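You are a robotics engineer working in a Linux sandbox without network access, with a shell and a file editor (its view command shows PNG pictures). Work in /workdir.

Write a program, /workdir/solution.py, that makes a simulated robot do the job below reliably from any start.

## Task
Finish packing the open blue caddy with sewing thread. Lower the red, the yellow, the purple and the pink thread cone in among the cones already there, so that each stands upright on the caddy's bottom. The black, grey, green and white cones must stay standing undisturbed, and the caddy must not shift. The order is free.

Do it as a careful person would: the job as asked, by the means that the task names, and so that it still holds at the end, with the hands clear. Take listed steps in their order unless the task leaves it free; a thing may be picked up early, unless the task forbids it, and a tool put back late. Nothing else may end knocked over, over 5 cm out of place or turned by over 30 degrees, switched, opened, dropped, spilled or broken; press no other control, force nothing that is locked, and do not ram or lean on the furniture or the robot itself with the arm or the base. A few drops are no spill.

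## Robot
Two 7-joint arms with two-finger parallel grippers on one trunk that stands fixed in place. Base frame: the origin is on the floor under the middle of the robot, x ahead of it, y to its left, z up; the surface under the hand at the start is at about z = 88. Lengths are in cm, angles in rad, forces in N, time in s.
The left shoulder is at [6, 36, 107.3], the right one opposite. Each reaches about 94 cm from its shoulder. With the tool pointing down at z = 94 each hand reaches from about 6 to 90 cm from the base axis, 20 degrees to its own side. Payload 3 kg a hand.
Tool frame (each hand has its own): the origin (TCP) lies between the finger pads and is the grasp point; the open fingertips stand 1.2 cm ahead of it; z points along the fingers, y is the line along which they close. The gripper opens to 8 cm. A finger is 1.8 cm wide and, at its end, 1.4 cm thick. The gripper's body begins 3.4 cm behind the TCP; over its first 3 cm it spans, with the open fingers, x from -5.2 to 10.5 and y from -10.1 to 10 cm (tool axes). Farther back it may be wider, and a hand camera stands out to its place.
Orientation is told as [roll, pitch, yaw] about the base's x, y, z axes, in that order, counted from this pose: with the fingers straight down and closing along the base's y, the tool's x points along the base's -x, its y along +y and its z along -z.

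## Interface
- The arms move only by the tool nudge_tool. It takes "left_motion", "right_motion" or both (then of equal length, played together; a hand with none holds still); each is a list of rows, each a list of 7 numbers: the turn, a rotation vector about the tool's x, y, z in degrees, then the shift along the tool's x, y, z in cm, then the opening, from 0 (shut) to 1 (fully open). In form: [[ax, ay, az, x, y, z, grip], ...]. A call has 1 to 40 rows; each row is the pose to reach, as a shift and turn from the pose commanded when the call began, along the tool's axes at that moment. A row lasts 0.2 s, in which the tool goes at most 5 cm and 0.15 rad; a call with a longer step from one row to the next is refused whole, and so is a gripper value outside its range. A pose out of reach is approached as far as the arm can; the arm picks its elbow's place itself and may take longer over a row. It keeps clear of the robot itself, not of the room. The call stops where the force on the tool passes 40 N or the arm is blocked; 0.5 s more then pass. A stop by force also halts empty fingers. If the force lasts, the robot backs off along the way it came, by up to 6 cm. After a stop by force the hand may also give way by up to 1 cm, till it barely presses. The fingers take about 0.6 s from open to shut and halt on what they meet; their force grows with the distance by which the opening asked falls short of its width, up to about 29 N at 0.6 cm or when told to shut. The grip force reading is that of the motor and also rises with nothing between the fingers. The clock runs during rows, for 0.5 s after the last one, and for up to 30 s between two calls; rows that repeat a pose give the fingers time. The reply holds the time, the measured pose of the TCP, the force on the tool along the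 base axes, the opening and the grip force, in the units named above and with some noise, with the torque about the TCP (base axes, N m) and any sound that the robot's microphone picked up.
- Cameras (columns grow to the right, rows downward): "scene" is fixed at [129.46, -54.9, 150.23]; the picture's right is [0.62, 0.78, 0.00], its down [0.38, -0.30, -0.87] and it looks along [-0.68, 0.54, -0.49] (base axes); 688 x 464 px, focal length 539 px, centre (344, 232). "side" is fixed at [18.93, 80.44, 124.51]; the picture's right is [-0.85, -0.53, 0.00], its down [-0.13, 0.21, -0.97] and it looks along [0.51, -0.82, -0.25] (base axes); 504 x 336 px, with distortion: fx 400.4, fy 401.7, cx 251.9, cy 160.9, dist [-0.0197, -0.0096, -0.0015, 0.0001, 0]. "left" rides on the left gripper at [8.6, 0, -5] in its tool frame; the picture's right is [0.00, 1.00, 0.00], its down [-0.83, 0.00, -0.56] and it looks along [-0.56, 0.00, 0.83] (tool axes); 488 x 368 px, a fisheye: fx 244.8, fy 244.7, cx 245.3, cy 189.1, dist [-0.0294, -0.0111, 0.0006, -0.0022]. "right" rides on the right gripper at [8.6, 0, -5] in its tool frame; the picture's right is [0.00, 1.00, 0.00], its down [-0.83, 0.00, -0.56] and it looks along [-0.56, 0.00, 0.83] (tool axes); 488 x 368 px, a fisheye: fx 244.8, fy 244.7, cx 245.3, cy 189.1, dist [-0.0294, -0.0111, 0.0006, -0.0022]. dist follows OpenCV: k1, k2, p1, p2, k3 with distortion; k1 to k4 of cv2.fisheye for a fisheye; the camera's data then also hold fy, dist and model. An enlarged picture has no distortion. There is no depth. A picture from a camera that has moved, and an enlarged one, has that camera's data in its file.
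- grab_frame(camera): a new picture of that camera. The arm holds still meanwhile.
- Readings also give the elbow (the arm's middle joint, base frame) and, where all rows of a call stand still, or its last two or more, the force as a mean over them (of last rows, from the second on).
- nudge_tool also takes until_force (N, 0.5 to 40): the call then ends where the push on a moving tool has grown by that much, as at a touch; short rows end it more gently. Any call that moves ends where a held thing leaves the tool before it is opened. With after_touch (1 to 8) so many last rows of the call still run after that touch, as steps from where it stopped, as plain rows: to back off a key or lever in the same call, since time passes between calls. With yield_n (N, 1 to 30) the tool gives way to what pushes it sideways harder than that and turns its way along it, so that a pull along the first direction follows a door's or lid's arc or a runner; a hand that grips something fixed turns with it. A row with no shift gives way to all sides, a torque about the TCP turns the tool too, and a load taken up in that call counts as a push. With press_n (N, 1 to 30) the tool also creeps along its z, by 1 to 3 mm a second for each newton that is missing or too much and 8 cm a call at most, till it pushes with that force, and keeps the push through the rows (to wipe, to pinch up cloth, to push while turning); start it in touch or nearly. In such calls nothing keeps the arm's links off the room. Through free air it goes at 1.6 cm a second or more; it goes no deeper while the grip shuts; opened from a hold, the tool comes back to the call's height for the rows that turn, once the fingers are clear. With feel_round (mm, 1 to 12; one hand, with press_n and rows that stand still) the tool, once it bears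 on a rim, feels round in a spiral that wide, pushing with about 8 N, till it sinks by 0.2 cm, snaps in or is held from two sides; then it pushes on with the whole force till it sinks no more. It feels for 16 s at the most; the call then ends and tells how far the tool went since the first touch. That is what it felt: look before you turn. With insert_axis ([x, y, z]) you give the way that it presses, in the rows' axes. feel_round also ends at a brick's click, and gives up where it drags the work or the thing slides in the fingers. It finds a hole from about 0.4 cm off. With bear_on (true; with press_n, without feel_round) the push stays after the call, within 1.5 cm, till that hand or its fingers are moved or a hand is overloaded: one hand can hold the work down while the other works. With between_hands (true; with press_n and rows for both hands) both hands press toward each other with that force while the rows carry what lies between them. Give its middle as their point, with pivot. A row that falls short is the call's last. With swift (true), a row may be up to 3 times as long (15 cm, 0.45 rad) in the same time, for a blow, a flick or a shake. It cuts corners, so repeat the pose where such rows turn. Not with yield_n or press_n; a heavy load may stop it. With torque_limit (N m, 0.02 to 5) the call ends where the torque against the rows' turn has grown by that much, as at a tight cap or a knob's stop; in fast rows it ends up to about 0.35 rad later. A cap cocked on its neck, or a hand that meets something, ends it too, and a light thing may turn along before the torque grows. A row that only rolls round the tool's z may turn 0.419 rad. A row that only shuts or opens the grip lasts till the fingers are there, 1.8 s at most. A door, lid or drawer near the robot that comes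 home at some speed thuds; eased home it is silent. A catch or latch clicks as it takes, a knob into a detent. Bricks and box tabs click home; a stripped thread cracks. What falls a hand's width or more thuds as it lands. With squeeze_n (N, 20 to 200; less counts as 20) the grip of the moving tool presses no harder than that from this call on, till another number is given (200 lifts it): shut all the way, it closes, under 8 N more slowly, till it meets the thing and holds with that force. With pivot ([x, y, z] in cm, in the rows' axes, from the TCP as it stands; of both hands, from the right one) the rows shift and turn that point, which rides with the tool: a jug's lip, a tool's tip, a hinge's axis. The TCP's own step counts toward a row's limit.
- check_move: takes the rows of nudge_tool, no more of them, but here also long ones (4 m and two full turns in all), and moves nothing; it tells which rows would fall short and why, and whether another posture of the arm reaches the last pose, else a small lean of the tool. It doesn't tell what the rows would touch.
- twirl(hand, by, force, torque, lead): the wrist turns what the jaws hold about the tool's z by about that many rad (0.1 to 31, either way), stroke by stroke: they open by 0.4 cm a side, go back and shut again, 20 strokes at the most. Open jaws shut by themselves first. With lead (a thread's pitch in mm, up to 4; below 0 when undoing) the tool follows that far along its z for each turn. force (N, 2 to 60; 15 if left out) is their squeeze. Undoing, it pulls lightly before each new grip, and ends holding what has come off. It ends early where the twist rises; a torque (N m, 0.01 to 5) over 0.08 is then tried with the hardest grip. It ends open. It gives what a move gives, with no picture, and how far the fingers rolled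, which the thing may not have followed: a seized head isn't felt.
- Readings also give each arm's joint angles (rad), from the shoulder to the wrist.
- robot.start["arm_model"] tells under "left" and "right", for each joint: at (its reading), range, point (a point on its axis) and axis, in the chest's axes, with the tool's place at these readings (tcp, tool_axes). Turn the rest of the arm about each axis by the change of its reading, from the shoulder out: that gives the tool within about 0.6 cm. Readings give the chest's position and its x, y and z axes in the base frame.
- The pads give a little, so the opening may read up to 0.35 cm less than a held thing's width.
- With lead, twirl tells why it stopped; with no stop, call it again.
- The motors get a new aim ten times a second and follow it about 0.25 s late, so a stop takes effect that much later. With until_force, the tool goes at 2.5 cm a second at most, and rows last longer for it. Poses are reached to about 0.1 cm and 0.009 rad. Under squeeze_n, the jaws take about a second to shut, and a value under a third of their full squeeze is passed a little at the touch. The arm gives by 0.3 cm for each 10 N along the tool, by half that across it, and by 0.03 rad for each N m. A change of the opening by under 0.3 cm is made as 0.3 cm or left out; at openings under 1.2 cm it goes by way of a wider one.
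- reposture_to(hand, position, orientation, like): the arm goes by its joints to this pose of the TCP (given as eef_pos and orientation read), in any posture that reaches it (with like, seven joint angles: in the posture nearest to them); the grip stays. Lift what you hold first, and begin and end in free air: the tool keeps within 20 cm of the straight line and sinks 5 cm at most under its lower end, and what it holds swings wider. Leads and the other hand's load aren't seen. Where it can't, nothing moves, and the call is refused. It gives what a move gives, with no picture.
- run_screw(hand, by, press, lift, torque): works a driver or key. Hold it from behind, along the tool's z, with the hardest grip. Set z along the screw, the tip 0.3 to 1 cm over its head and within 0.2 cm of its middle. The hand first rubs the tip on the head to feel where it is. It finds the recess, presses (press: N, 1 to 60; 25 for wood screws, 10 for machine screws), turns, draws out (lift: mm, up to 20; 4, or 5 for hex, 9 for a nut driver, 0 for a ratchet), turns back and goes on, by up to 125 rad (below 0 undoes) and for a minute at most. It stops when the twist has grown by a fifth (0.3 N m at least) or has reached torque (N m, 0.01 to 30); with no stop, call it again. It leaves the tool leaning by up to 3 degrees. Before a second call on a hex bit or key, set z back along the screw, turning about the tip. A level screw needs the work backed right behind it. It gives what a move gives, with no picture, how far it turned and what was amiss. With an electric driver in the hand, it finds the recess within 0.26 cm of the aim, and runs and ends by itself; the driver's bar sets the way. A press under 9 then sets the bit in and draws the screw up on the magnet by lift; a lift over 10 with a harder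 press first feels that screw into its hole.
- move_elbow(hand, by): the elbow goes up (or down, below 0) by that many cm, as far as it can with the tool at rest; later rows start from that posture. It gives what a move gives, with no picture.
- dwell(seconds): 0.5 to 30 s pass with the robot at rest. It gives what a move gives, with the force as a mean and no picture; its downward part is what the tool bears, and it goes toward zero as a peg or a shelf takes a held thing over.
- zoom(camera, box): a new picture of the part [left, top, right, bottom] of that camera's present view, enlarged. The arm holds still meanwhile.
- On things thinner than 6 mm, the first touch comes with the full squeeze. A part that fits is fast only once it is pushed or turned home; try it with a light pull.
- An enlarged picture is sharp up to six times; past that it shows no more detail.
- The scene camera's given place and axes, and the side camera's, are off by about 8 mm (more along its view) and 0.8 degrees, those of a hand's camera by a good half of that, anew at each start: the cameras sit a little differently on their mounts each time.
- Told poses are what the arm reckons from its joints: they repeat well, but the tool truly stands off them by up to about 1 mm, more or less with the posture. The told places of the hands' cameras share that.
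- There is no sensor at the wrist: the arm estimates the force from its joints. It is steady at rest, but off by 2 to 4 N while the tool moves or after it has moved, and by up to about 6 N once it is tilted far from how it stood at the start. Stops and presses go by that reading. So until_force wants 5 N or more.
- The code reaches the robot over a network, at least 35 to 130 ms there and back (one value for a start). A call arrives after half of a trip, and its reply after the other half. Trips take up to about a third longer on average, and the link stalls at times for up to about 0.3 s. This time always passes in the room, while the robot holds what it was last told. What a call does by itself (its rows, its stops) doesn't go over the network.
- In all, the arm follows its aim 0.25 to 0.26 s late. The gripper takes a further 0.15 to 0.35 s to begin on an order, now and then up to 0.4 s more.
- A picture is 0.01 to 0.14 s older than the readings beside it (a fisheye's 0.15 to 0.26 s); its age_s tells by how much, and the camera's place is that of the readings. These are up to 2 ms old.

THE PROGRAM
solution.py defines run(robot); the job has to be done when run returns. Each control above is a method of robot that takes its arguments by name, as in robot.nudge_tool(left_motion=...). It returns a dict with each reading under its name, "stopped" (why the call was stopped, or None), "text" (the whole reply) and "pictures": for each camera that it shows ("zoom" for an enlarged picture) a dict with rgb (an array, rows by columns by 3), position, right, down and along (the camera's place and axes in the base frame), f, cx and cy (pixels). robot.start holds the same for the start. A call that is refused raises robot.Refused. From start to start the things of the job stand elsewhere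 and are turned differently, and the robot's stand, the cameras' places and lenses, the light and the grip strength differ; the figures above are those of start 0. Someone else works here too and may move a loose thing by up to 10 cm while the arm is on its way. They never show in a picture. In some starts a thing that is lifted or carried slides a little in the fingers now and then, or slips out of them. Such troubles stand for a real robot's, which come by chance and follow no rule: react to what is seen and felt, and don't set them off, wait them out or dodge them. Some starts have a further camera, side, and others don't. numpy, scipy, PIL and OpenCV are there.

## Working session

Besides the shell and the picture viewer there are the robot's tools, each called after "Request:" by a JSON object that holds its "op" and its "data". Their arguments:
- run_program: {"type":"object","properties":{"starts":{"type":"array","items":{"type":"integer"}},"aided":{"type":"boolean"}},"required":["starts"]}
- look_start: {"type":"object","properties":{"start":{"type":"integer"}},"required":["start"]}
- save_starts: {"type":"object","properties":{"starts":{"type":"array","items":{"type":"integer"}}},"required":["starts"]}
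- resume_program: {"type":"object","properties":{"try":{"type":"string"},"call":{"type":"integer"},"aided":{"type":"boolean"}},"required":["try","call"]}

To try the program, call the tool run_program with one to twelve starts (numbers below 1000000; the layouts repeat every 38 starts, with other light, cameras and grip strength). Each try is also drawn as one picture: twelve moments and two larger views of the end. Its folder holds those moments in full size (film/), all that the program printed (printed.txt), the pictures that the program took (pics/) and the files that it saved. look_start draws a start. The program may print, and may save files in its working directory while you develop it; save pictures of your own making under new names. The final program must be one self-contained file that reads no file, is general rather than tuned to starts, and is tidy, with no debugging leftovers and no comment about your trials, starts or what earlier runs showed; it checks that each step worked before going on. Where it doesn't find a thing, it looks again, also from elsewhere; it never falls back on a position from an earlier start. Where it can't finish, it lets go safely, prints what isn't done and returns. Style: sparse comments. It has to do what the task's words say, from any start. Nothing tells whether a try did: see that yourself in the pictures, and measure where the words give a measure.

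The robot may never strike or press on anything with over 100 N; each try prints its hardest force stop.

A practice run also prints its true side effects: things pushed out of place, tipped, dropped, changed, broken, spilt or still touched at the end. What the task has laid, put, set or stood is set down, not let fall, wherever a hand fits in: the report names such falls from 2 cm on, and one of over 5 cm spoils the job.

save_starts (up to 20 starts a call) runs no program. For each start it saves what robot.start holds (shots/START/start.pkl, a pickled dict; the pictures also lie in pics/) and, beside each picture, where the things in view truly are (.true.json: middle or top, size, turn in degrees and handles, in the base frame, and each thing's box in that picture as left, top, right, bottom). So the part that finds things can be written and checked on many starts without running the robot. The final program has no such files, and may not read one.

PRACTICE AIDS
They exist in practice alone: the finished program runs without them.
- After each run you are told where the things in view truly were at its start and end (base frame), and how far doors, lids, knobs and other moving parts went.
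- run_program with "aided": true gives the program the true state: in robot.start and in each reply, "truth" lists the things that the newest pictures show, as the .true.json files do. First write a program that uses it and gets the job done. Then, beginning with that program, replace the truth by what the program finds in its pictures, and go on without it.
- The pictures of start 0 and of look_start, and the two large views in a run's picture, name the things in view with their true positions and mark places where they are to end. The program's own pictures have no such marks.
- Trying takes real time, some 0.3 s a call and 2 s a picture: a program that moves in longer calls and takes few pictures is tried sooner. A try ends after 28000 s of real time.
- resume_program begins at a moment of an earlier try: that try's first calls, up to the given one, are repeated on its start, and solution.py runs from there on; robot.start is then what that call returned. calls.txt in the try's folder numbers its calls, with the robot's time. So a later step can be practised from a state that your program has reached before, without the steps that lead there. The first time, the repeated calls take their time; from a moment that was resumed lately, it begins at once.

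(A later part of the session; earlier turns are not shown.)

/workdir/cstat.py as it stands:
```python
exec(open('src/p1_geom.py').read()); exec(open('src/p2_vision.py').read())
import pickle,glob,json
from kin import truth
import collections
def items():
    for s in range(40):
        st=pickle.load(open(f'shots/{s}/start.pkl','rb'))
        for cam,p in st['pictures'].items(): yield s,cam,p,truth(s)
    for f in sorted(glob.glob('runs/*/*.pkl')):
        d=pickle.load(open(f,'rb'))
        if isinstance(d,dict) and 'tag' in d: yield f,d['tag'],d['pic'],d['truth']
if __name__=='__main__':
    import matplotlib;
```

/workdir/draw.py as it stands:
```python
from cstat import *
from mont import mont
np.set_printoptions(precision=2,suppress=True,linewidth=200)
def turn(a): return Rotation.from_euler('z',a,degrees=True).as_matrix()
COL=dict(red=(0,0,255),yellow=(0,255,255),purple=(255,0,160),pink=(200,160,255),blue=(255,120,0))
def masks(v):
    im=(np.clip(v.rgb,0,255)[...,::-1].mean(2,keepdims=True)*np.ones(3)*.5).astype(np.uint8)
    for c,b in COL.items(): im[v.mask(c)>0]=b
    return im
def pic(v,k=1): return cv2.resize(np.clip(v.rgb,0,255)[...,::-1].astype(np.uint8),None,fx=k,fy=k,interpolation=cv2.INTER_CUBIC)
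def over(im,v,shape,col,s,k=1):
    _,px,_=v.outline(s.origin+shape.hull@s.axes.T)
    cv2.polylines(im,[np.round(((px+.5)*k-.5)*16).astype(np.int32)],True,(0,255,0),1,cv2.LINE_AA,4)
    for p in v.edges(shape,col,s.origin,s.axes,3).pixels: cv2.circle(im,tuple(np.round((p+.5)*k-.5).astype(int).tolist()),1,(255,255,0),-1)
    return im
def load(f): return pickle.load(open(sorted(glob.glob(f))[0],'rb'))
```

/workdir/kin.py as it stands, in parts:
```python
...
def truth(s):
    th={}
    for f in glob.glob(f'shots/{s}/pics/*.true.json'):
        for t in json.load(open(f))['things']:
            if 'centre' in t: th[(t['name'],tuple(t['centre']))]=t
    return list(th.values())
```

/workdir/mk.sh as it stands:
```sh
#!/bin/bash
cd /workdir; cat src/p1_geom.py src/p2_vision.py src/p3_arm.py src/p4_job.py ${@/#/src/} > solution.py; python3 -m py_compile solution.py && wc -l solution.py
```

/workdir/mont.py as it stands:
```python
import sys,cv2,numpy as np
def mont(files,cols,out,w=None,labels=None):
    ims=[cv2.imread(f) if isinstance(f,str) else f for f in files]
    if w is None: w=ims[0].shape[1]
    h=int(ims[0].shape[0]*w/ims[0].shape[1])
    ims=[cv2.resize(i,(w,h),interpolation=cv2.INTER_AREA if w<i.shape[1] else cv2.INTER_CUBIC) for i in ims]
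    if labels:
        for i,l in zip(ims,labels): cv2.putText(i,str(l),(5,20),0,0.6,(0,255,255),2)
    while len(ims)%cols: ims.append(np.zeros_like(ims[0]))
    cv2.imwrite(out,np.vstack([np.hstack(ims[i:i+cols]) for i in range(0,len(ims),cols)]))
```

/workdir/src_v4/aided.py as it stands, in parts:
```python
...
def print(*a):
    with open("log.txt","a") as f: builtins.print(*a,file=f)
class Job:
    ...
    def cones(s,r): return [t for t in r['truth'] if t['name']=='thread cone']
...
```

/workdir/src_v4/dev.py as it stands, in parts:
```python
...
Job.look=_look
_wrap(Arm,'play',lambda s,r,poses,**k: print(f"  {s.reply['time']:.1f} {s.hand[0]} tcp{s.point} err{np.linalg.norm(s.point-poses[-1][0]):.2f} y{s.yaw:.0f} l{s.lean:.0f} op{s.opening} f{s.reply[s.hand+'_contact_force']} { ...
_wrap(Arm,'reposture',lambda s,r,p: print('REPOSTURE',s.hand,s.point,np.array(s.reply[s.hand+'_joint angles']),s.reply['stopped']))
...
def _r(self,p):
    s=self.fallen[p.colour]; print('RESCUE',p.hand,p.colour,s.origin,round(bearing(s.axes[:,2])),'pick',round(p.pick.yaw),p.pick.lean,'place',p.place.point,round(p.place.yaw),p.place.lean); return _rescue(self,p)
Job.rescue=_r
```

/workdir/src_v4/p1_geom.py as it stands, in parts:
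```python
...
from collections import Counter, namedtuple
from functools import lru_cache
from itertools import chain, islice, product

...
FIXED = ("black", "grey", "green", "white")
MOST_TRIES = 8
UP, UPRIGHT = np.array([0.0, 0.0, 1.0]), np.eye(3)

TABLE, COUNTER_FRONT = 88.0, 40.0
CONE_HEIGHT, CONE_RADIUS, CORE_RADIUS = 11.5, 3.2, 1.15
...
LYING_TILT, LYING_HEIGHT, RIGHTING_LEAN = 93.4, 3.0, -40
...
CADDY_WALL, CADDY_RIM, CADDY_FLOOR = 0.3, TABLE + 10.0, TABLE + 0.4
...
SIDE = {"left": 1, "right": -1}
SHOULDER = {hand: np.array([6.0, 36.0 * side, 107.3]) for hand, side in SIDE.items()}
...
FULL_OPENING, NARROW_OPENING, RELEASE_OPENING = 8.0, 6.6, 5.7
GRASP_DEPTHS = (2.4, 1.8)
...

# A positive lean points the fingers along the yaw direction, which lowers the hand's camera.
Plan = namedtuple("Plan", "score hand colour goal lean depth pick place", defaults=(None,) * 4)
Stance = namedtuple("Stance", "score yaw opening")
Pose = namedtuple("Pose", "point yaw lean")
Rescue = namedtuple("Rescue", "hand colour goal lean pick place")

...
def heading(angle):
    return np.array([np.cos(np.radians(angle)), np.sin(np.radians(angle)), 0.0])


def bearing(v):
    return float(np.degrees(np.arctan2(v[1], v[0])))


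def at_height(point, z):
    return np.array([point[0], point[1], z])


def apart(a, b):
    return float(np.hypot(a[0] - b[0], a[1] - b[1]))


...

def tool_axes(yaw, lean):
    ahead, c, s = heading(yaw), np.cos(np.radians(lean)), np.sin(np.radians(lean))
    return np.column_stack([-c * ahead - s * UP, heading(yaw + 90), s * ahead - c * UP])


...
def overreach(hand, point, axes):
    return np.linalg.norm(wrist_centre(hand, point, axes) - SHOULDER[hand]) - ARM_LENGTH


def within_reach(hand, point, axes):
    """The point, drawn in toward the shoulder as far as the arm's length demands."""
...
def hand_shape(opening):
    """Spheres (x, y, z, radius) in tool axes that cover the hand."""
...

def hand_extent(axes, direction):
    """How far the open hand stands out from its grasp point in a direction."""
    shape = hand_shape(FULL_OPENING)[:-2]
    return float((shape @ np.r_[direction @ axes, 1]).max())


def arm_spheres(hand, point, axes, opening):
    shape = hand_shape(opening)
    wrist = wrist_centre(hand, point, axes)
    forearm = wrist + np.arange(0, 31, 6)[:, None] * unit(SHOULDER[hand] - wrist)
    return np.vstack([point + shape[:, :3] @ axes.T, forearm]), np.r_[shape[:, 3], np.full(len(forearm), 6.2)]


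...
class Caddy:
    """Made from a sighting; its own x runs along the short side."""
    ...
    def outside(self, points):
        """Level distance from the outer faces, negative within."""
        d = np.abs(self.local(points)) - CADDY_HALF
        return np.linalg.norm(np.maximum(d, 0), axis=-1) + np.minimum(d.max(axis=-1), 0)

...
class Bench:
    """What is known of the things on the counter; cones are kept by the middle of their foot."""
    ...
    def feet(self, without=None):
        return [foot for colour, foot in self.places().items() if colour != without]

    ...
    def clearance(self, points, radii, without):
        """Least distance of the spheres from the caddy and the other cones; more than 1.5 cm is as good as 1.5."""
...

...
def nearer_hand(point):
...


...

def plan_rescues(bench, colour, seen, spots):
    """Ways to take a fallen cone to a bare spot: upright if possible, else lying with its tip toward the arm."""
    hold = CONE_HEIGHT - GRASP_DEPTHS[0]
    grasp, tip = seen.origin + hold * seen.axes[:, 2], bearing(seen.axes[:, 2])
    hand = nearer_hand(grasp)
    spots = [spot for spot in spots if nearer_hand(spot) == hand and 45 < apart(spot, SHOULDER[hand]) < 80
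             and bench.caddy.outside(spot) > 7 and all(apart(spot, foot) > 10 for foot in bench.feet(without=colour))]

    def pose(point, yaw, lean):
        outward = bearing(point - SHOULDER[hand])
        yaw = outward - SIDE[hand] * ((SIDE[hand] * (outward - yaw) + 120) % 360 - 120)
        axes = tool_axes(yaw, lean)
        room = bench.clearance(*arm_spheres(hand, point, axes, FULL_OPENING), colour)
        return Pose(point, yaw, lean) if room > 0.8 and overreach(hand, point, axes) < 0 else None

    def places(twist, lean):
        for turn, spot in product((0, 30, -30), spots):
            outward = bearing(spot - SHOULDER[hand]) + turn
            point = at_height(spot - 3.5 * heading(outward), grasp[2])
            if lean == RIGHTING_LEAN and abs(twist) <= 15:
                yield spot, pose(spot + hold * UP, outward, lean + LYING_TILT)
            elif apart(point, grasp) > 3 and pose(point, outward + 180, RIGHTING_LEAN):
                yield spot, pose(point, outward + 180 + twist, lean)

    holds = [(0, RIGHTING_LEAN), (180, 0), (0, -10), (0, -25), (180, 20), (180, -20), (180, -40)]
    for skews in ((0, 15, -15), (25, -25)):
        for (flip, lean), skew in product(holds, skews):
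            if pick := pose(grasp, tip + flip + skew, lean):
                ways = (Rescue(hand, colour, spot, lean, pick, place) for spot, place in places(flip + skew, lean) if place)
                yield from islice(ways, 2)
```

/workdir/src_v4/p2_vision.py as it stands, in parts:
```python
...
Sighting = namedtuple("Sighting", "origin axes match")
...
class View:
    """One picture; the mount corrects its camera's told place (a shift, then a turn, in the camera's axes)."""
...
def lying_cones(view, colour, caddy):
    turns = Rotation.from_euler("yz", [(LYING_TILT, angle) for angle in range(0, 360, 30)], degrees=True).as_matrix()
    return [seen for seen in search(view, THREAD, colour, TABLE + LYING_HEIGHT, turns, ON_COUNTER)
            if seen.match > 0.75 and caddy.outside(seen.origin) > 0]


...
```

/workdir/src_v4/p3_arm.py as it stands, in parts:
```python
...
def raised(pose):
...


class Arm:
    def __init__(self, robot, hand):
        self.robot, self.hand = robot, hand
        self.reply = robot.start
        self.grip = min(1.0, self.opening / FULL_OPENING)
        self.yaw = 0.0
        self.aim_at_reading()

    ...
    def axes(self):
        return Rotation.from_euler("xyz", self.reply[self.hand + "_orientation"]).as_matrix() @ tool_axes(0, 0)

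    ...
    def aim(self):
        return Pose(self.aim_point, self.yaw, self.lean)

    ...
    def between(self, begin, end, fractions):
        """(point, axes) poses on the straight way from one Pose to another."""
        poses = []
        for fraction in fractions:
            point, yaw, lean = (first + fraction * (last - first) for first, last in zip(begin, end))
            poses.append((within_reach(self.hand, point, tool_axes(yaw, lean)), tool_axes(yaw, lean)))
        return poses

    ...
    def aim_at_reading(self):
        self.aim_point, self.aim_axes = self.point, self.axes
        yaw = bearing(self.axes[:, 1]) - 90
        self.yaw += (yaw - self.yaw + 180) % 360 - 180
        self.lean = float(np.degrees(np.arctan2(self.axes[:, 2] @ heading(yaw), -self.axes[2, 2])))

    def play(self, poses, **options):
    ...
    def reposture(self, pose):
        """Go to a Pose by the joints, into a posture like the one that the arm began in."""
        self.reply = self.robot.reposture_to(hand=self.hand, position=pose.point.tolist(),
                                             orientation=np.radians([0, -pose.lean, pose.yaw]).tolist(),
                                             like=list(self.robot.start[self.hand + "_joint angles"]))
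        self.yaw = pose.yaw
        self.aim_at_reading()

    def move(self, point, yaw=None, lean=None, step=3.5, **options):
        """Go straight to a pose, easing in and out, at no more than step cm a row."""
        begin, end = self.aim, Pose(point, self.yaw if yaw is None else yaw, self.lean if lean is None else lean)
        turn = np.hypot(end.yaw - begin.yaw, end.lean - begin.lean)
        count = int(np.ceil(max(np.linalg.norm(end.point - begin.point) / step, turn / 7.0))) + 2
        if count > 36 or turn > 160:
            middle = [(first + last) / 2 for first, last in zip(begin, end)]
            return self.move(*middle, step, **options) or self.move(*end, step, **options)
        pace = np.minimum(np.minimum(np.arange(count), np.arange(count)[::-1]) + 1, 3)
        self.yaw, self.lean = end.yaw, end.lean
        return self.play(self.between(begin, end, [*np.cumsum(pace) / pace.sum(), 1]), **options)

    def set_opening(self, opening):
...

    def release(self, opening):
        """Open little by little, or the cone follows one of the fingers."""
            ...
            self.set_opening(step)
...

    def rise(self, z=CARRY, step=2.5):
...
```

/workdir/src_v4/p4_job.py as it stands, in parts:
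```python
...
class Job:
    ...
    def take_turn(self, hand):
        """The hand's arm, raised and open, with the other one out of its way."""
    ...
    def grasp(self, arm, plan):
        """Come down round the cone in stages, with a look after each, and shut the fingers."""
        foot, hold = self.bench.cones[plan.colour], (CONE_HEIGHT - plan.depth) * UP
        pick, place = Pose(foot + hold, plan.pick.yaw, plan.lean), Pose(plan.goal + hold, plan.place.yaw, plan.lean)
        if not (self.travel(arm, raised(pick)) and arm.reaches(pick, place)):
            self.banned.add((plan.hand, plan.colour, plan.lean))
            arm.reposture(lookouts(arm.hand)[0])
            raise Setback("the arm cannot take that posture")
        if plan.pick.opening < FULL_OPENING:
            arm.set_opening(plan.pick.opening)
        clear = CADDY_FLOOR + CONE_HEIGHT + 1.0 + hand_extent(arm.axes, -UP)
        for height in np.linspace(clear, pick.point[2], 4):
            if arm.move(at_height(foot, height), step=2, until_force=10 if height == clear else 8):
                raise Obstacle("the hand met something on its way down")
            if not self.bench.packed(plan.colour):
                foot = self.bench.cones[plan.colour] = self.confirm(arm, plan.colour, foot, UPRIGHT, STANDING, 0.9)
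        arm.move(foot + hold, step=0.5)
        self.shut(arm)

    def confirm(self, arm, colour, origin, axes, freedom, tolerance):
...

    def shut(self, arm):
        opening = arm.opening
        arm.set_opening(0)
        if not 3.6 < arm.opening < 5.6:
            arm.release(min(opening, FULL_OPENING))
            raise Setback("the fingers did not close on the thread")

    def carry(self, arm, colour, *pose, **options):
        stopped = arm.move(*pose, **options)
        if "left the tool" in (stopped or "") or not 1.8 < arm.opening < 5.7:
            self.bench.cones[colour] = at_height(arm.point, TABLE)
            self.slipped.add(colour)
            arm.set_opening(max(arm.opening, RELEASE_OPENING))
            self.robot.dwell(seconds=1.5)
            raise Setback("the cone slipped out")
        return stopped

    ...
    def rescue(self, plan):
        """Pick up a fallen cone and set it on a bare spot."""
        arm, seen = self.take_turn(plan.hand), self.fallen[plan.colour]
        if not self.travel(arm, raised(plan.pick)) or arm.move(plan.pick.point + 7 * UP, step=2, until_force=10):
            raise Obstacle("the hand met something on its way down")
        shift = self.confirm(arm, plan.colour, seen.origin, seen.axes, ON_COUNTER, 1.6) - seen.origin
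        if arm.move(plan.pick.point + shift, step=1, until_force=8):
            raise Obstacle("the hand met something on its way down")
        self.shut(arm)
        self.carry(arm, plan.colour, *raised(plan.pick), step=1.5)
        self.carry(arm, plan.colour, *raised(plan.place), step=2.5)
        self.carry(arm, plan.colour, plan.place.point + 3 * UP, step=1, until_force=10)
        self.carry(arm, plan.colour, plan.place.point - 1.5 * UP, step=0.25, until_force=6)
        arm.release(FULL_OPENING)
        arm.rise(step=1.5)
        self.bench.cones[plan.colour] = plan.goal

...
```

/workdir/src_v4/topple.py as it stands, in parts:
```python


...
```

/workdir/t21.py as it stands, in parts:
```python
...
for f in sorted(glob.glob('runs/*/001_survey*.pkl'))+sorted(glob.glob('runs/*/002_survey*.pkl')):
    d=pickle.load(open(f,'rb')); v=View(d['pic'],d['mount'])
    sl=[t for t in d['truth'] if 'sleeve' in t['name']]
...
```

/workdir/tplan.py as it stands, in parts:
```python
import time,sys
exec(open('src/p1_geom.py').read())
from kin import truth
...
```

```bash
cd /workdir && sed -i "s/d\['mount'\]/d.get('mount',np.zeros(6))/" t21.py && python3 t21.py | head -70
```

```text
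006_start2/0 [75. 50.] [167. 178. 189.] [199. 198. 198.] [0.84 0.9  0.95] 6 0
006_start6/0 [75. 45.] [145. 154. 164.] [172. 172. 173.] [0.84 0.9  0.95] 5 0
007_start11/ [75. 40.] [159. 170. 179.] [189. 189. 189.] [0.84 0.9  0.95] 6 0
007_start13/ [80. 45.] [210. 220. 231.] [122. 119. 121.] [1.72 1.85 1.91] 7 0
007_start27/ [80. 45.] [160. 172. 182.] [105. 105. 106.] [1.52 1.64 1.72] 6 0
007_start28/ [75. 50.] [161. 171. 180.] [180. 180. 181.] [0.9  0.95 0.99] 6 0
010_start42/ [75. 45.] [168. 179. 189.] [196. 196. 196.] [0.86 0.91 0.96] 4 0
010_start43/ [75. 45.] [172. 181. 190.] [205. 205. 205.] [0.84 0.88 0.93] 8 0
010_start45/ [75. 50.] [202. 210. 219.] [231. 232. 233.] [0.88 0.91 0.94] 7 0
010_start46/ [75. 40.] [192. 201. 211.] [217. 217. 216.] [0.88 0.93 0.98] 4 0
010_start48/ [75. 45.] [179. 190. 199.] [209. 208. 209.] [0.86 0.91 0.95] 7 0
010_start50/ [75. 40.] [168. 180. 190.] [203. 204. 204.] [0.83 0.88 0.93] 5 0
011_start52/ [75. 45.] [168. 180. 191.] [203. 203. 205.] [0.83 0.89 0.93] 6 0
011_start53/ [75. 45.] [176. 183. 190.] [194. 193. 191.] [0.91 0.95 0.99] 6 0
011_start54/ [75. 40.] [184. 194. 203.] [213. 213. 214.] [0.86 0.91 0.95] 7 0
011_start55/ [75. 40.] [177. 185. 193.] [198. 197. 197.] [0.9  0.94 0.98] 5 0
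011_start56/ [75. 40.] [160. 170. 179.] [188. 187. 187.] [0.85 0.91 0.96] 7 0
011_start57/ [75. 45.] [159. 169. 177.] [158. 151. 146.] [1.01 1.11 1.22] 4 0
011_start59/ [75. 40.] [149. 158. 166.] [181. 181. 181.] [0.82 0.87 0.91] 5 0
011_start60/ [75. 50.] [172. 179. 186.] [183. 182. 181.] [0.94 0.98 1.03] 4 0
011_start61/ [75. 45.] [166. 174. 181.] [192. 192. 192.] [0.86 0.91 0.94] 7 0
011_start62/ [75. 40.] [135. 146. 157.] [166. 167. 166.] [0.81 0.88 0.94] 5 0
016_start64/ [75. 45.] [164. 172. 180.] [178. 176. 176.] [0.92 0.98 1.03] 3 0
016_start66/ [75. 50.] [163. 172. 180.] [199. 200. 201.] [0.82 0.86 0.9 ] 6 0
016_start67/ [75. 40.] [190. 198. 206.] [214. 213. 214.] [0.89 0.93 0.96] 5 0
016_start68/ [75. 45.] [176. 186. 195.] [207. 206. 207.] [0.85 0.9  0.94] 4 0
016_start71/ [75. 45.] [225. 233. 239.] [237. 251. 253.] [0.95 0.93 0.94] 6 4
016_start72/ [75. 45.] [160. 169. 178.] [159. 157. 153.] [1.   1.08 1.16] 4 0
016_start73/ [75. 45.] [157. 168. 177.] [188. 188. 188.] [0.83 0.9  0.94] 4 0
016_start74/ [75. 45.] [162. 171. 178.] [173. 166. 160.] [0.94 1.03 1.11] 4 0
016_start75/ [75. 45.] [190. 203. 215.] [213. 212. 211.] [0.89 0.96 1.02] 4 0
017_start72/ [75. 45.] [159. 168. 178.] [159. 156. 152.] [1.01 1.08 1.17] 4 0
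017_start74/ [75. 45.] [162. 171. 178.] [173. 166. 160.] [0.94 1.03 1.11] 4 0
018_start68/ [75. 45.] [176. 186. 195.] [207. 207. 208.] [0.85 0.9  0.94] 4 0
018_start72/ [75. 45.] [160. 168. 178.] [157. 156. 152.] [1.02 1.08 1.17] 4 0
018_start74/ [75. 45.] [162. 171. 178.] [172. 165. 159.] [0.95 1.04 1.12] 4 0
019_start66/ [75. 50.] [163. 172. 180.] [199. 200. 201.] [0.82 0.86 0.9 ] 6 0
019_start67/ [75. 40.] [195. 203. 211.] [219. 219. 220.] [0.89 0.92 0.96] 7 0
019_start71/ [75. 45.] [225. 233. 239.] [237. 251. 253.] [0.95 0.93 0.94] 6 4
019_start72/ [75. 45.] [160. 169. 178.] [159. 157. 153.] [1.   1.08 1.16] 4 0
019_start73/ [75. 45.] [157. 168. 177.] [188. 188. 187.] [0.83 0.89 0.94] 4 0
019_start75/ [75. 45.] [190. 203. 215.] [211. 211. 209.] [0.9  0.96 1.03] 3 0
020_start76/ [75. 45.] [168. 176. 183.] [185. 184. 181.] [0.91 0.96 1.01] 6 0
020_start78/ [75. 50.] [171. 180. 187.] [199. 199. 199.] [0.86 0.9  0.94] 6 0
020_start80/ [75. 45.] [163. 173. 182.] [190. 190. 191.] [0.86 0.91 0.95] 5 0
020_start81/ [75. 45.] [168. 176. 185.] [196. 196. 197.] [0.86 0.9  0.94] 7 0
```

```bash
cd /workdir && cat > t20.py <<'E'
from draw import *
ims=[]
for f in ('runs/016_start71/001*','runs/016_start71/002*'):
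    d=load(f); v=View(d['pic'],d['mount'])
    raw=np.asarray(d['pic']['rgb'])[...,::-1]
    ims.append(np.hstack([raw,pic(v),masks(v)]))
    print((raw[...,::-1]/np.maximum(v.rgb,1e-3))[180,240])
cv2.imwrite('v/a.png',np.vstack(ims))
E
python3 t20.py
```

```text
[1.07 1.01 0.93]
[1.07 1.01 0.92]
```

View /workdir/v/a.png

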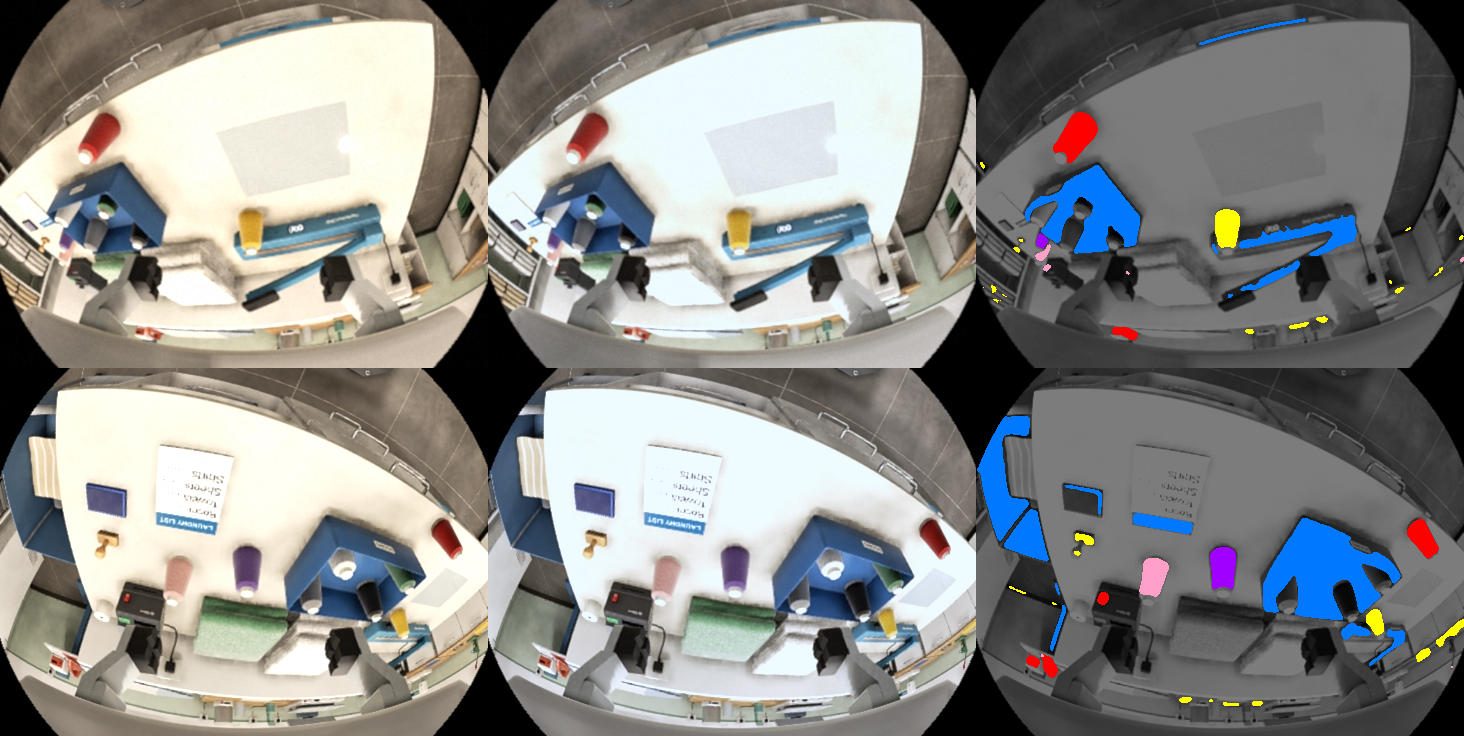

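```bash
cd /workdir && python3 - <<'E'
import re
p='src/p1_geom.py'; s=open(p).read()
s=s.replace('''# A positive lean points the fingers along the yaw direction, which lowers the hand's camera.
''','''# A positive lean points the fingers along the yaw direction, which lowers the hand's camera; roll is about that line.
''')
s=s.replace('Pose = namedtuple("Pose", "point yaw lean")','Pose = namedtuple("Pose", "point yaw lean roll", defaults=(0,))')
s=s.replace('''def tool_axes(yaw, lean):
    ahead, c, s = heading(yaw), np.cos(np.radians(lean)), np.sin(np.radians(lean))
    return np.column_stack([-c * ahead - s * UP, heading(yaw + 90), s * ahead - c * UP])
''','''def tool_axes(yaw, lean, roll=0):
    return Rotation.from_euler("ZXY", [yaw, roll, -lean], degrees=True).as_matrix() @ FINGERS_DOWN
''')
s=s.replace('UP, UPRIGHT = np.array([0.0, 0.0, 1.0]), np.eye(3)','UP, UPRIGHT, FINGERS_DOWN = np.array([0.0, 0.0, 1.0]), np.eye(3), np.diag([-1.0, 1.0, -1.0])')
i=s.index('def plan_rescues')
s=s[:i]+'''def plan_rescues(bench, colour, seen, spots):
    """Ways to take a fallen cone to a bare spot: upright if possible, else lying with its tip toward the arm."""
    hold = CONE_HEIGHT - GRASP_DEPTHS[0]
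    grasp, tip = seen.origin + hold * seen.axes[:, 2], bearing(seen.axes[:, 2])
    hand = nearer_hand(grasp)
    spots = [spot for spot in spots if nearer_hand(spot) == hand and 45 < apart(spot, SHOULDER[hand]) < 80
             and bench.caddy.outside(spot) > 7 and all(apart(spot, foot) > 10 for foot in bench.feet(without=colour))]

    def feasible(point, yaw, lean, roll=0):
        outward = bearing(point - SHOULDER[hand])
        yaw = outward - SIDE[hand] * ((SIDE[hand] * (outward - yaw) + 170) % 360 - 170)
        axes = tool_axes(yaw, lean, roll)
        lift = max(0, TABLE + 0.3 + hand_extent(axes, -UP, NARROW_OPENING) - point[2])
        point = point + lift * UP
        room = bench.clearance(*arm_spheres(hand, point, axes, NARROW_OPENING), colour)
        return Pose(point, yaw, lean, roll) if lift < 1 and room > 0.8 and overreach(hand, point, axes) < 0 else None

    def places(twist, lean):
        for turn, spot in product((0, 30, -30), spots):
            outward = bearing(spot - SHOULDER[hand]) + turn
            point = at_height(spot - 3.5 * heading(outward), grasp[2])
            if lean == RIGHTING_LEAN and twist < 90:
                yield spot, feasible(spot + hold * UP, outward, lean + LYING_TILT)
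            elif apart(point, grasp) > 3 and feasible(point, outward + 180, RIGHTING_LEAN):
                yield spot, feasible(point, outward + 180 + twist, lean)

    holds = [(0, RIGHTING_LEAN), (180, 0), (0, -10), (0, -25), (180, 20), (180, -20), (180, -40)]
    slants = sorted(product((0, 10, -10, 18, -18, 24, -24), (0, 15, -15)), key=lambda slant: np.abs(slant) @ [1, 1.3])
    for (roll, skew), (flip, lean) in product(slants, holds):
        if pick := feasible(grasp, tip + flip + skew, lean, roll):
            ways = [Rescue(hand, colour, spot, lean, pick, place) for spot, place in places(flip + skew, lean) if place]
            yield from ways[:2]
'''
s=s.replace('''def hand_extent(axes, direction):
    """How far the open hand stands out from its grasp point in a direction."""
    shape = hand_shape(FULL_OPENING)[:-2]''','''def hand_extent(axes, direction, opening=FULL_OPENING):
    """How far the hand stands out from its grasp point in a direction."""
    shape = hand_shape(opening)[:-2]''')
s=s.replace('from itertools import chain, islice, product','from itertools import chain, product')
open(p,'w').write(s)

p='src/p3_arm.py'; s=open(p).read()
s=s.replace('''        self.yaw = 0.0
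        self.aim_at_reading()''','''        self.angles = np.zeros(3)
        self.aim_at_reading()''')
s=s.replace('.as_matrix() @ tool_axes(0, 0)','.as_matrix() @ FINGERS_DOWN')
s=s.replace('return Pose(self.aim_point, self.yaw, self.lean)','return Pose(self.aim_point, *self.angles)')
s=s.replace('''            point, yaw, lean = (first + fraction * (last - first) for first, last in zip(begin, end))
            poses.append((within_reach(self.hand, point, tool_axes(yaw, lean)), tool_axes(yaw, lean)))''','''            point, *angles = (first + fraction * (last - first) for first, last in zip(begin, end))
            poses.append((within_reach(self.hand, point, tool_axes(*angles)), tool_axes(*angles)))''')
s=s.replace('''        yaw = bearing(self.axes[:, 1]) - 90
        self.yaw += (yaw - self.yaw + 180) % 360 - 180
        self.lean = float(np.degrees(np.arctan2(self.axes[:, 2] @ heading(yaw), -self.axes[2, 2])))
''','''        yaw, roll, pitch = Rotation.from_matrix(self.axes @ FINGERS_DOWN).as_euler("ZXY", degrees=True)
        self.angles = self.angles + ([yaw, -pitch, roll] - self.angles + 180) % 360 - 180
''')
s=s.replace('''        self.yaw = pose.yaw
        self.aim_at_reading()''','''        self.angles = np.array(pose[1:], float)
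        self.aim_at_reading()''')
s=s.replace('''    def move(self, point, yaw=None, lean=None, step=3.5, **options):
        """Go straight to a pose, easing in and out, at no more than step cm a row."""
        begin, end = self.aim, Pose(point, self.yaw if yaw is None else yaw, self.lean if lean is None else lean)
        turn = np.hypot(end.yaw - begin.yaw, end.lean - begin.lean)
''','''    def move(self, point, *angles, step=3.5, **options):
        """Go straight to a Pose, easing in and out, at no more than step cm a row. Angles left out stay as they are."""
        begin, end = self.aim, Pose(point, *angles, *self.angles[len(angles):])
        turn = np.linalg.norm(end[1:] - self.angles)
''')
s=s.replace('return self.move(*middle, step, **options) or self.move(*end, step, **options)','return self.move(*middle, step=step, **options) or self.move(*end, step=step, **options)')
s=s.replace('        self.yaw, self.lean = end.yaw, end.lean\n','        self.angles = np.array(end[1:], float)\n')
open(p,'w').write(s)

p='src/p4_job.py'; s=open(p).read()
s=s.replace('''        arm, seen = self.take_turn(plan.hand), self.fallen[plan.colour]
''','''        arm, seen = self.take_turn(plan.hand), self.fallen[plan.colour]
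        arm.set_opening(NARROW_OPENING)
''')
s=s.replace('''        arm.release(FULL_OPENING)
        arm.rise(step=1.5)''','''        arm.release(NARROW_OPENING)
        arm.rise(step=1.5)''')
open(p,'w').write(s)
p='src/dev.py'; s=open(p).read()
s=s.replace("y{s.yaw:.0f} l{s.lean:.0f}","y{s.angles[0]:.0f} l{s.angles[1]:.0f} r{s.angles[2]:.0f}").replace("round(p.pick.yaw),p.pick.lean,'place'","round(p.pick.yaw),p.pick.lean,p.pick.roll,'place'")
open(p,'w').write(s)
E
grep -n "\.yaw\|\.lean" src/p3_arm.py src/p4_job.py src/topple.py; cat kin.py | head -40; ls *.py
```

```text
src/p3_arm.py:78:                                             orientation=np.radians([0, -pose.lean, pose.yaw]).tolist(),
src/p4_job.py:185:        pick, place = Pose(foot + hold, plan.pick.yaw, plan.lean), Pose(plan.goal + hold, plan.place.yaw, plan.lean)
src/p4_job.py:187:            self.banned.add((plan.hand, plan.colour, plan.lean))
src/p4_job.py:242:        if self.carry(arm, plan.colour, at_height(goal, height), stance.yaw, step=2.5):
src/p4_job.py:296:                if (plan.hand, colour, plan.lean) in self.banned:
src/p4_job.py:318:                self.banned.add((plan.hand, plan.colour, plan.lean))
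import numpy as np, pickle, json, glob
from scipy.spatial.transform import Rotation as Rot
def truth(s):
    th={}
    for f in glob.glob(f'shots/{s}/pics/*.true.json'):
        for t in json.load(open(f))['things']:
            if 'centre' in t: th[(t['name'],tuple(t['centre']))]=t
    return list(th.values())
base.py
camlib.py
cstat.py
draw.py
e1.py
e2.py
e3.py
hm.py
kin.py
mont.py
prof.py
rel.py
solution.py
summ.py
t1.py
t10.py
t11.py
t12.py
t13.py
t14.py
t15.py
t16.py
t2.py
t20.py
t21.py
t3.py
t4.py
t5.py
t6.py
t7.py
t8.py
t9.py
tplan.py
tv1.py
tv2.py
tv3.py
tv4.py
tv5.py
tv6.py
```

```bash
cd /workdir && sed -n 1,30p tplan.py && python3 -c "
from kin import *
for t in truth(5): print(t)
" | cut -c1-250
```

```text
import time,sys
exec(open('src/p1_geom.py').read())
from kin import truth
mode=sys.argv[1]
for s in ([int(a) for a in sys.argv[2:]] or range(38)):
    T=truth(s); cones=[t['centre'] for t in T if t['name']=='thread cone']
    fixed=[at_height(c,CADDY_FLOOR) for c in cones if c[2]>94]; c=np.mean(fixed,0)+np.random.normal(0,.1,3); fixed=[f+at_height(np.random.normal(0,.1,2),0) for f in fixed]
    loose=sorted([at_height(c,TABLE) for c in cones if c[2]<94],key=lambda p:-p[1])
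    b=Bench(Caddy(c[0],c[1],0),fixed,dict(zip('ABCD',loose)))
    if mode=='j':
        rng=np.random.default_rng()
        for k in 'ABCD':
            for _ in range(50):
                p=b.cones[k]+rng.uniform(4,10)*heading(rng.uniform(0,360))
                if 45<p[0]<99 and b.caddy.outside(p)>4 and min(apart(p,f) for f in b.feet(k))>7.5: b.cones[k]=p; break
    t=time.time(); out=[]
    todo=list(b.cones); W=[]
    while todo:
        W=plan_job(b,todo,set(),W); p=W[0]
        if p.pick is None: out.append(f'RELAY {b.cones[p.colour][:2].round()} spot {b.caddy.local(p.goal).round(1)}')
        else:
            c1=column_clearance(b,p.hand,p.colour,b.cones[p.colour],tool_axes(p.pick.yaw,p.lean),p.depth,p.pick.opening); c2=column_clearance(b,p.hand,p.colour,p.goal,tool_axes(p.place.yaw,p.lean),p.depth,p.place.opening)
            out.append(f'{p.hand[0]}{b.caddy.local(p.goal).round(1)} l{p.lean}{"*"*(p.depth<2)} {min(c1,1.5):.1f}{"n"*(p.pick.opening<8)}/{c2:.1f}{"n"*(p.place.opening<6)}')
        b.cones[p.colour]=p.goal+np.r_[np.random.normal(0,.15,2),0]; todo.remove(p.colour)
    print(s,round(b.caddy.centre[0]),f'{time.time()-t:.0f}s',' | '.join(out),flush=True)
{'name': 'thread cone', 'centre': [58.4, 39.2, 93.7], 'size': [6.0, 6.0, 11.5], 'yaw': 51.0, 'tilt': 0, 'foot_top_z': [88.0, 99.5], 'box': [320, 46, 403, 115]}
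{'name': 'thread cone', 'centre': [91.2, 30.6, 93.7], 'size': [6.0, 6.0, 11.5], 'yaw': -43.0, 'tilt': 0, 'foot_top_z': [88.0, 99.5], 'box': [252, 237, 289, 303]}
{'name': 'thread cone', 'centre': [60.8, -24.6, 93.7], 'size': [6.0, 6.0, 11.5], 'yaw': 137.0, 'tilt': 0, 'foot_top_z': [88.0, 99.5], 'box': [-14, 104, 19, 155]}
{'name': 'thread cone', 'centre': [83.4, -48.7, 93.7], 'size': [6.0, 6.0, 11.5], 'yaw': 85.0, 'tilt': 0, 'foot_top_z': [88.0, 99.5], 'box': [-15, 197, 8, 240]}
{'name': 'thread cone', 'centre': [91.4, 8.5, 94.1], 'size': [6.0, 6.0, 11.5], 'yaw': 180.0, 'tilt': 0, 'foot_top_z': [88.4, 99.9], 'box': [137, 238, 166, 296]}
{'name': 'thread cone', 'centre': [91.4, -12.5, 94.1], 'size': [6.0, 6.0, 11.5], 'yaw': -180.0, 'tilt': 0, 'foot_top_z': [88.4, 99.9], 'box': [50, 227, 98, 290]}
{'name': 'thread cone', 'centre': [78.4, 8.5, 94.1], 'size': [6.0, 6.0, 11.5], 'yaw': 180.0, 'tilt': 0, 'foot_top_z': [88.4, 99.9], 'box': [107, 213, 148, 254]}
{'name': 'thread cone', 'centre': [78.4, -12.5, 94.1], 'size': [6.0, 6.0, 11.5], 'yaw': 180.0, 'tilt': 0, 'foot_top_z': [88.4, 99.9], 'box': [25, 206, 69, 244]}
{'name': 'film sleeve', 'centre': [75.0, 45.0, 88.0], 'corners': [[65.0, 32.0, 88.0], [85.0, 32.0, 88.0], [85.0, 58.0, 88.0], [65.0, 58.0, 88.0]], 'top_z': 88.0, 'own_corners': [[85.0, 58.0, 88.0], [65.0, 58.0, 88.0], [65.0, 32.0, 88.0], [85.0, 32.0,
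{'name': 'laundry list pad', 'centre': [68.0, -48.0, 88.4], 'size': [13.0, 18.0, 0.9], 'yaw': -86.0, 'tilt': 0, 'foot_top_z': [88.0, 88.9], 'box': [-15, 150, 3, 191]}
{'name': 'bag sealer timer dial', 'centre': [96.8, 30.0, 91.2], 'handles': [[96.7, 30.0, 91.2]], 'moves': 'turns', 'axis': [1.0, 0.0, 0.0], 'pivot': [97.5, 30.0, 91.2], 'now': -80.0, 'shut_open': [-80.0, 80.0]}
{'name': 'bag sealer arm', 'centre': [102.0, 40.7, 103.9], 'handles': [[102.0, 30.5, 109.9]], 'moves': 'turns', 'axis': [1.0, 0.0, 0.0], 'pivot': [102.0, 63.0, 96.5], 'now': -0.0, 'shut_open': [0.0, 18.0], 'box': [245, 291, 394, 378]}
{'name': 'room caddy', 'centre': [84.9, -2.0, 93.0], 'size': [30.0, 22.0, 10.0], 'yaw': -90.0, 'tilt': 0, 'foot_top_z': [88.0, 98.0], 'box': [15, 172, 186, 302]}
```

```bash
cd /workdir && cat > tres.py <<'E'
import time,sys,collections
src=sys.argv[1]
exec(open(src+'/p1_geom.py').read()); exec(open(src+'/p2_vision.py').read())
from kin import truth
import pickle
rng=np.random.default_rng(0); C=collections.Counter(); fails=[]
for s in range(38):
    T=truth(s); cones=[t['centre'] for t in T if t['name']=='thread cone']
    fixed=[at_height(c,CADDY_FLOOR) for c in cones if c[2]>94]; c=np.mean(fixed,0)
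    loose=sorted([at_height(c,TABLE) for c in cones if c[2]<94],key=lambda p:-p[1])
    spots=[np.array([x,y,88.]) for x,y in((54,50),(54,38),(55,24),(56,10),(54,-12),(54,-28),(52,-40),(74,-25),(72,24))]
    for k in range(4):
      for rep in range(3):
        b=Bench(Caddy(Sighting(c,UPRIGHT,1)),dict(zip(FIXED,fixed)),dict(zip('ABCD',loose)))
        col='ABCD'[k]; a=rng.uniform(0,360); o=at_height(loose[k]+3.5*heading(a)+rng.normal(0,2,3),91)
        ax=Rotation.from_euler('yz',[93.4,a+rng.normal(0,15)],degrees=True).as_matrix()
        pts=[o+h*ax[:,2] for h in(0,5,10)]
        if max(p[0] for p in pts)>94.5 or min(b.caddy.outside(p) for p in pts)<3 or min(apart(p,f) for p in pts for f in b.feet(col))<6: continue
        b.cones[col]=at_height(pts[1],88)
        t=time.time(); p=next(plan_rescues(b,col,Sighting(o,ax,1),spots),None)
        if p is None: fails.append((s,pts[1][:2].round(),round(bearing(ax[:,2])),round(float(b.caddy.outside(pts[2])),1),round(apart(pts[2],SHOULDER[nearer_hand(pts[2])])),round(time.time()-t,1))); C['none']+=1
        else: C[('up' if p.place.lean>50 else 'move',abs(getattr(p.pick,'roll',0)),abs(round((p.pick.yaw-bearing(ax[:,2])+90)%180-90)))]+=1
print(sum(C.values()),sorted(C.items(),key=str))
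for f in fails: print(f)
E
python3 tres.py src_v4 | head -1; python3 tres.py src
```

```text
323 [('none', 40), (('move', 0, 0), 48), (('move', 0, 15), 31), (('move', 0, 25), 15), (('up', 0, 0), 173), (('up', 0, 15), 16)]
323 [('none', 34), (('move', 0, 0), 67), (('move', 0, 15), 6), (('move', 10, 0), 16), (('move', 10, 15), 2), (('move', 18, 0), 9), (('move', 18, 15), 6), (('move', 24, 0), 1), (('move', 24, 15), 1), (('up', 0, 0), 174), (('up', 0, 15), 3), (('up', 10, 0), 2), (('up', 18, 0), 1), (('up', 18, 15), 1)]
(0, array([ 65., -40.]), -109, 27.7, 58, 0.2)
(0, array([ 63., -25.]), 134, 4.5, 55, 0.1)
(0, array([ 64., -33.]), -150, 18.5, 54, 0.2)
(1, array([80., 19.]), 171, 7.1, 71, 0.1)
(2, array([ 84., -18.]), 19, 4.0, 85, 0.0)
(3, array([65.,  1.]), 82, 3.3, 67, 0.0)
(6, array([ 70., -37.]), -135, 19.5, 61, 0.0)
(7, array([91., 28.]), -80, 5.1, 87, 0.0)
(7, array([ 81., -23.]), -46, 14.5, 79, 0.0)
(9, array([ 77., -23.]), -25, 12.7, 76, 0.0)
(10, array([ 89., -36.]), -45, 22.6, 87, 0.0)
(11, array([67., 13.]), -114, 3.2, 65, 0.0)
(12, array([ 66., -26.]), -18, 5.2, 66, 0.0)
(13, array([ 61., -12.]), 82, 7.0, 63, 0.0)
(14, array([67., 13.]), -79, 4.9, 68, 0.0)
(14, array([ 85., -25.]), 7, 7.2, 85, 0.0)
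(18, array([ 68., -38.]), 34, 3.2, 66, 0.0)
(19, array([ 82., -21.]), 63, 7.4, 80, 0.0)
(20, array([81., 19.]), -146, 3.5, 73, 0.0)
(20, array([ 75., -24.]), -2, 7.2, 75, 0.0)
(21, array([75., 13.]), -179, 5.1, 68, 0.0)
(22, array([66., 24.]), -27, 3.7, 66, 0.0)
(22, array([ 69., -18.]), 9, 5.1, 71, 0.0)
(23, array([74., 13.]), -31, 5.0, 76, 0.0)
(24, array([ 84., -30.]), 13, 6.6, 83, 0.0)
(25, array([ 74., -30.]), -13, 13.8, 73, 0.0)
(26, array([61., 18.]), -162, 3.8, 54, 0.0)
(26, array([ 67., -25.]), 121, 4.0, 60, 0.0)
(28, array([81., 23.]), -23, 3.4, 81, 0.0)
(30, array([70., 21.]), 2, 7.9, 71, 0.0)
(33, array([64., 12.]), 3, 3.5, 67, 0.0)
(33, array([ 91., -37.]), 69, 13.6, 87, 0.0)
(34, array([91., -9.]), 78, 13.8, 92, 0.0)
(37, array([ 73., -23.]), -166, 7.3, 63, 0.0)
```

```bash
cd /workdir && rm -rf /tmp/sx && mkdir /tmp/sx && cp src/*.py /tmp/sx && python3 - <<'E'
p='/tmp/sx/p1_geom.py'; s=open(p).read()
s=s.replace('def plan_rescues(bench, colour, seen, spots):','def plan_rescues(*a):\n    yield from pr(*a,9.1,6.6)\n    yield from pr(*a,3.0,8.0)\ndef pr(bench, colour, seen, spots,hold,NARROW_OPENING):').replace("    hold = CONE_HEIGHT - GRASP_DEPTHS[0]\n    grasp, tip","    grasp, tip")
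open(p,'w').write(s)
E
python3 tres.py /tmp/sx
```

```text
323 [('none', 14), (('move', 0, 0), 74), (('move', 0, 15), 10), (('move', 10, 0), 20), (('move', 10, 15), 2), (('move', 18, 0), 10), (('move', 18, 15), 7), (('move', 24, 0), 2), (('move', 24, 15), 3), (('up', 0, 0), 174), (('up', 0, 15), 3), (('up', 10, 0), 2), (('up', 18, 0), 1), (('up', 18, 15), 1)]
(0, array([ 65., -40.]), -109, 27.7, 58, 0.2)
(0, array([ 63., -25.]), 134, 4.5, 55, 0.1)
(0, array([ 64., -33.]), -150, 18.5, 54, 0.3)
(2, array([ 84., -18.]), 19, 4.0, 85, 0.1)
(3, array([65.,  1.]), 82, 3.3, 67, 0.2)
(19, array([ 82., -21.]), 63, 7.4, 80, 0.1)
(20, array([ 75., -24.]), -2, 7.2, 75, 0.1)
(21, array([75., 13.]), -179, 5.1, 68, 0.1)
(22, array([ 69., -18.]), 9, 5.1, 71, 0.1)
(26, array([61., 18.]), -162, 3.8, 54, 0.1)
(26, array([ 67., -25.]), 121, 4.0, 60, 0.1)
(28, array([81., 23.]), -23, 3.4, 81, 0.1)
(34, array([91., -9.]), 78, 13.8, 92, 0.1)
(37, array([ 73., -23.]), -166, 7.3, 63, 0.1)
```

```bash
cd /workdir && python3 - <<'E'
p='src/p1_geom.py'; s=open(p).read()
s=s.replace('Rescue = namedtuple("Rescue", "hand colour goal lean pick place")','Rescue = namedtuple("Rescue", "hand colour goal lean opening pick place")')
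s=s.replace('''def tool_axes(''','''def lying(tip):
    """The axes of a cone that lies on its side with its tip toward a bearing."""
    return Rotation.from_euler("yz", [LYING_TILT, tip], degrees=True).as_matrix()


def tool_axes(''')
i=s.index('def plan_rescues')
s=s[:i]+'''def low_pose(bench, hand, colour, opening, point, yaw, *slant):
    """The Pose, raised a little if the fingers would touch the counter, or None if the arm does not fit there."""
    outward = bearing(point - SHOULDER[hand])
    yaw = outward - SIDE[hand] * ((SIDE[hand] * (outward - yaw) + 170) % 360 - 170)
    axes = tool_axes(yaw, *slant)
    lift = max(0, TABLE + 0.3 + hand_extent(axes, -UP, opening) - point[2])
    point = point + lift * UP
    room = bench.clearance(*arm_spheres(hand, point, axes, opening), colour)
    return Pose(point, yaw, *slant) if lift < 1 and room > 0.8 and overreach(hand, point, axes) < 0 else None


def plan_rescues(bench, colour, seen, spots):
    """Ways to take a fallen cone to a bare spot: upright if possible, else lying with its tip toward the arm."""
    hand, neck = nearer_hand(seen.origin), CONE_HEIGHT - GRASP_DEPTHS[0]
    spots = [spot for spot in spots if nearer_hand(spot) == hand and 45 < apart(spot, SHOULDER[hand]) < 80
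             and bench.caddy.outside(spot) > 7 and all(apart(spot, foot) > 10 for foot in bench.feet(without=colour))]
    fitted = partial(low_pose, bench, hand, colour)

    def places(hold, opening, twist, lean):
        for turn, spot in product((0, 30, -30), spots):
            outward = bearing(spot - SHOULDER[hand]) + turn
            origin = spot + CONE_HEIGHT / 2 * heading(outward) + LYING_HEIGHT * UP
            axis = lying(outward + 180)[:, 2]
            if hold == neck and lean == RIGHTING_LEAN and twist < 90:
                yield spot, fitted(opening, spot + hold * UP, outward, lean + LYING_TILT)
            elif apart(origin, seen.origin) > 3 and fitted(opening, origin + neck * axis, outward + 180, RIGHTING_LEAN):
                yield spot, fitted(opening, origin + hold * axis, outward + 180 + twist, lean)

    slants = sorted(product((0, 10, -10, 18, -18, 24, -24), (0, 15, -15)), key=lambda slant: np.abs(slant) @ [1, 1.3])
    ends = [(neck, NARROW_OPENING), (3.0, FULL_OPENING)]
    sides = [(0, RIGHTING_LEAN), (180, 0), (0, -10), (0, -25), (180, 20), (180, -20), (180, -40)]
    for (roll, skew), (hold, opening), (flip, lean) in product(slants, ends, sides):
        pick = fitted(opening, seen.origin + hold * seen.axes[:, 2], bearing(seen.axes[:, 2]) + flip + skew, lean, roll)
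        if pick:
            yield from [Rescue(hand, colour, spot, lean, opening, pick, place)
                        for spot, place in places(hold, opening, flip + skew, lean) if place][:2]
'''
s=s.replace('from functools import lru_cache','from functools import lru_cache, partial')
open(p,'w').write(s)
p='src/p2_vision.py'; s=open(p).read()
s=s.replace('''    turns = Rotation.from_euler("yz", [(LYING_TILT, angle) for angle in range(0, 360, 30)], degrees=True).as_matrix()
''','''    turns = [lying(tip) for tip in range(0, 360, 30)]
''')
open(p,'w').write(s)
p='src/p4_job.py'; s=open(p).read()
s=s.replace('''        arm.set_opening(NARROW_OPENING)
''','''        arm.set_opening(plan.opening)
''')
s=s.replace("arm.release(NARROW_OPENING)","arm.release(plan.opening)")
s=s.replace('''        arm.move(foot + hold, step=0.5)
        self.shut(arm)''','''        arm.move(foot + hold, step=0.5)
        self.shut(arm, widest=5.6)''')
s=s.replace('''        self.shut(arm)
        self.carry(arm, plan.colour, *raised(plan.pick)''','''        self.shut(arm, widest=plan.opening - 1)
        self.carry(arm, plan.colour, *raised(plan.pick)''')
s=s.replace('''    def shut(self, arm):''','''    def shut(self, arm, widest):''').replace("if not 3.6 < arm.opening < 5.6:","if not 3.6 < arm.opening < widest:")
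s=s.replace('''or not 1.8 < arm.opening < 5.7:''','''or arm.opening < 1.8:''')
open(p,'w').write(s)
p='src/dev.py'; s=open(p).read()
s=s.replace("p.pick.lean,p.pick.roll,'place'","p.pick.lean,p.pick.roll,p.opening,'place'")
open(p,'w').write(s)
E
python3 tres.py src | head -1; ./mk.sh dev.py; grep -n "5\.7\|< 5.7" src_v3/p4_job.py src_v2/p4_job.py
```

```text
323 [('none', 14), (('move', 0, 0), 95), (('move', 0, 15), 5), (('move', 10, 0), 18), (('move', 18, 0), 6), (('move', 18, 15), 2), (('move', 24, 0), 4), (('move', 24, 15), 2), (('up', 0, 0), 174), (('up', 0, 15), 2), (('up', 10, 0), 1)]
1133 solution.py
src_v3/p4_job.py:197:        if "left the tool" in (stopped or "") or not 1.8 < arm.opening < 5.7:
src_v2/p4_job.py:186:        if "left the tool" in (stopped or "") or not 1.8 < arm.opening < 5.7:
```

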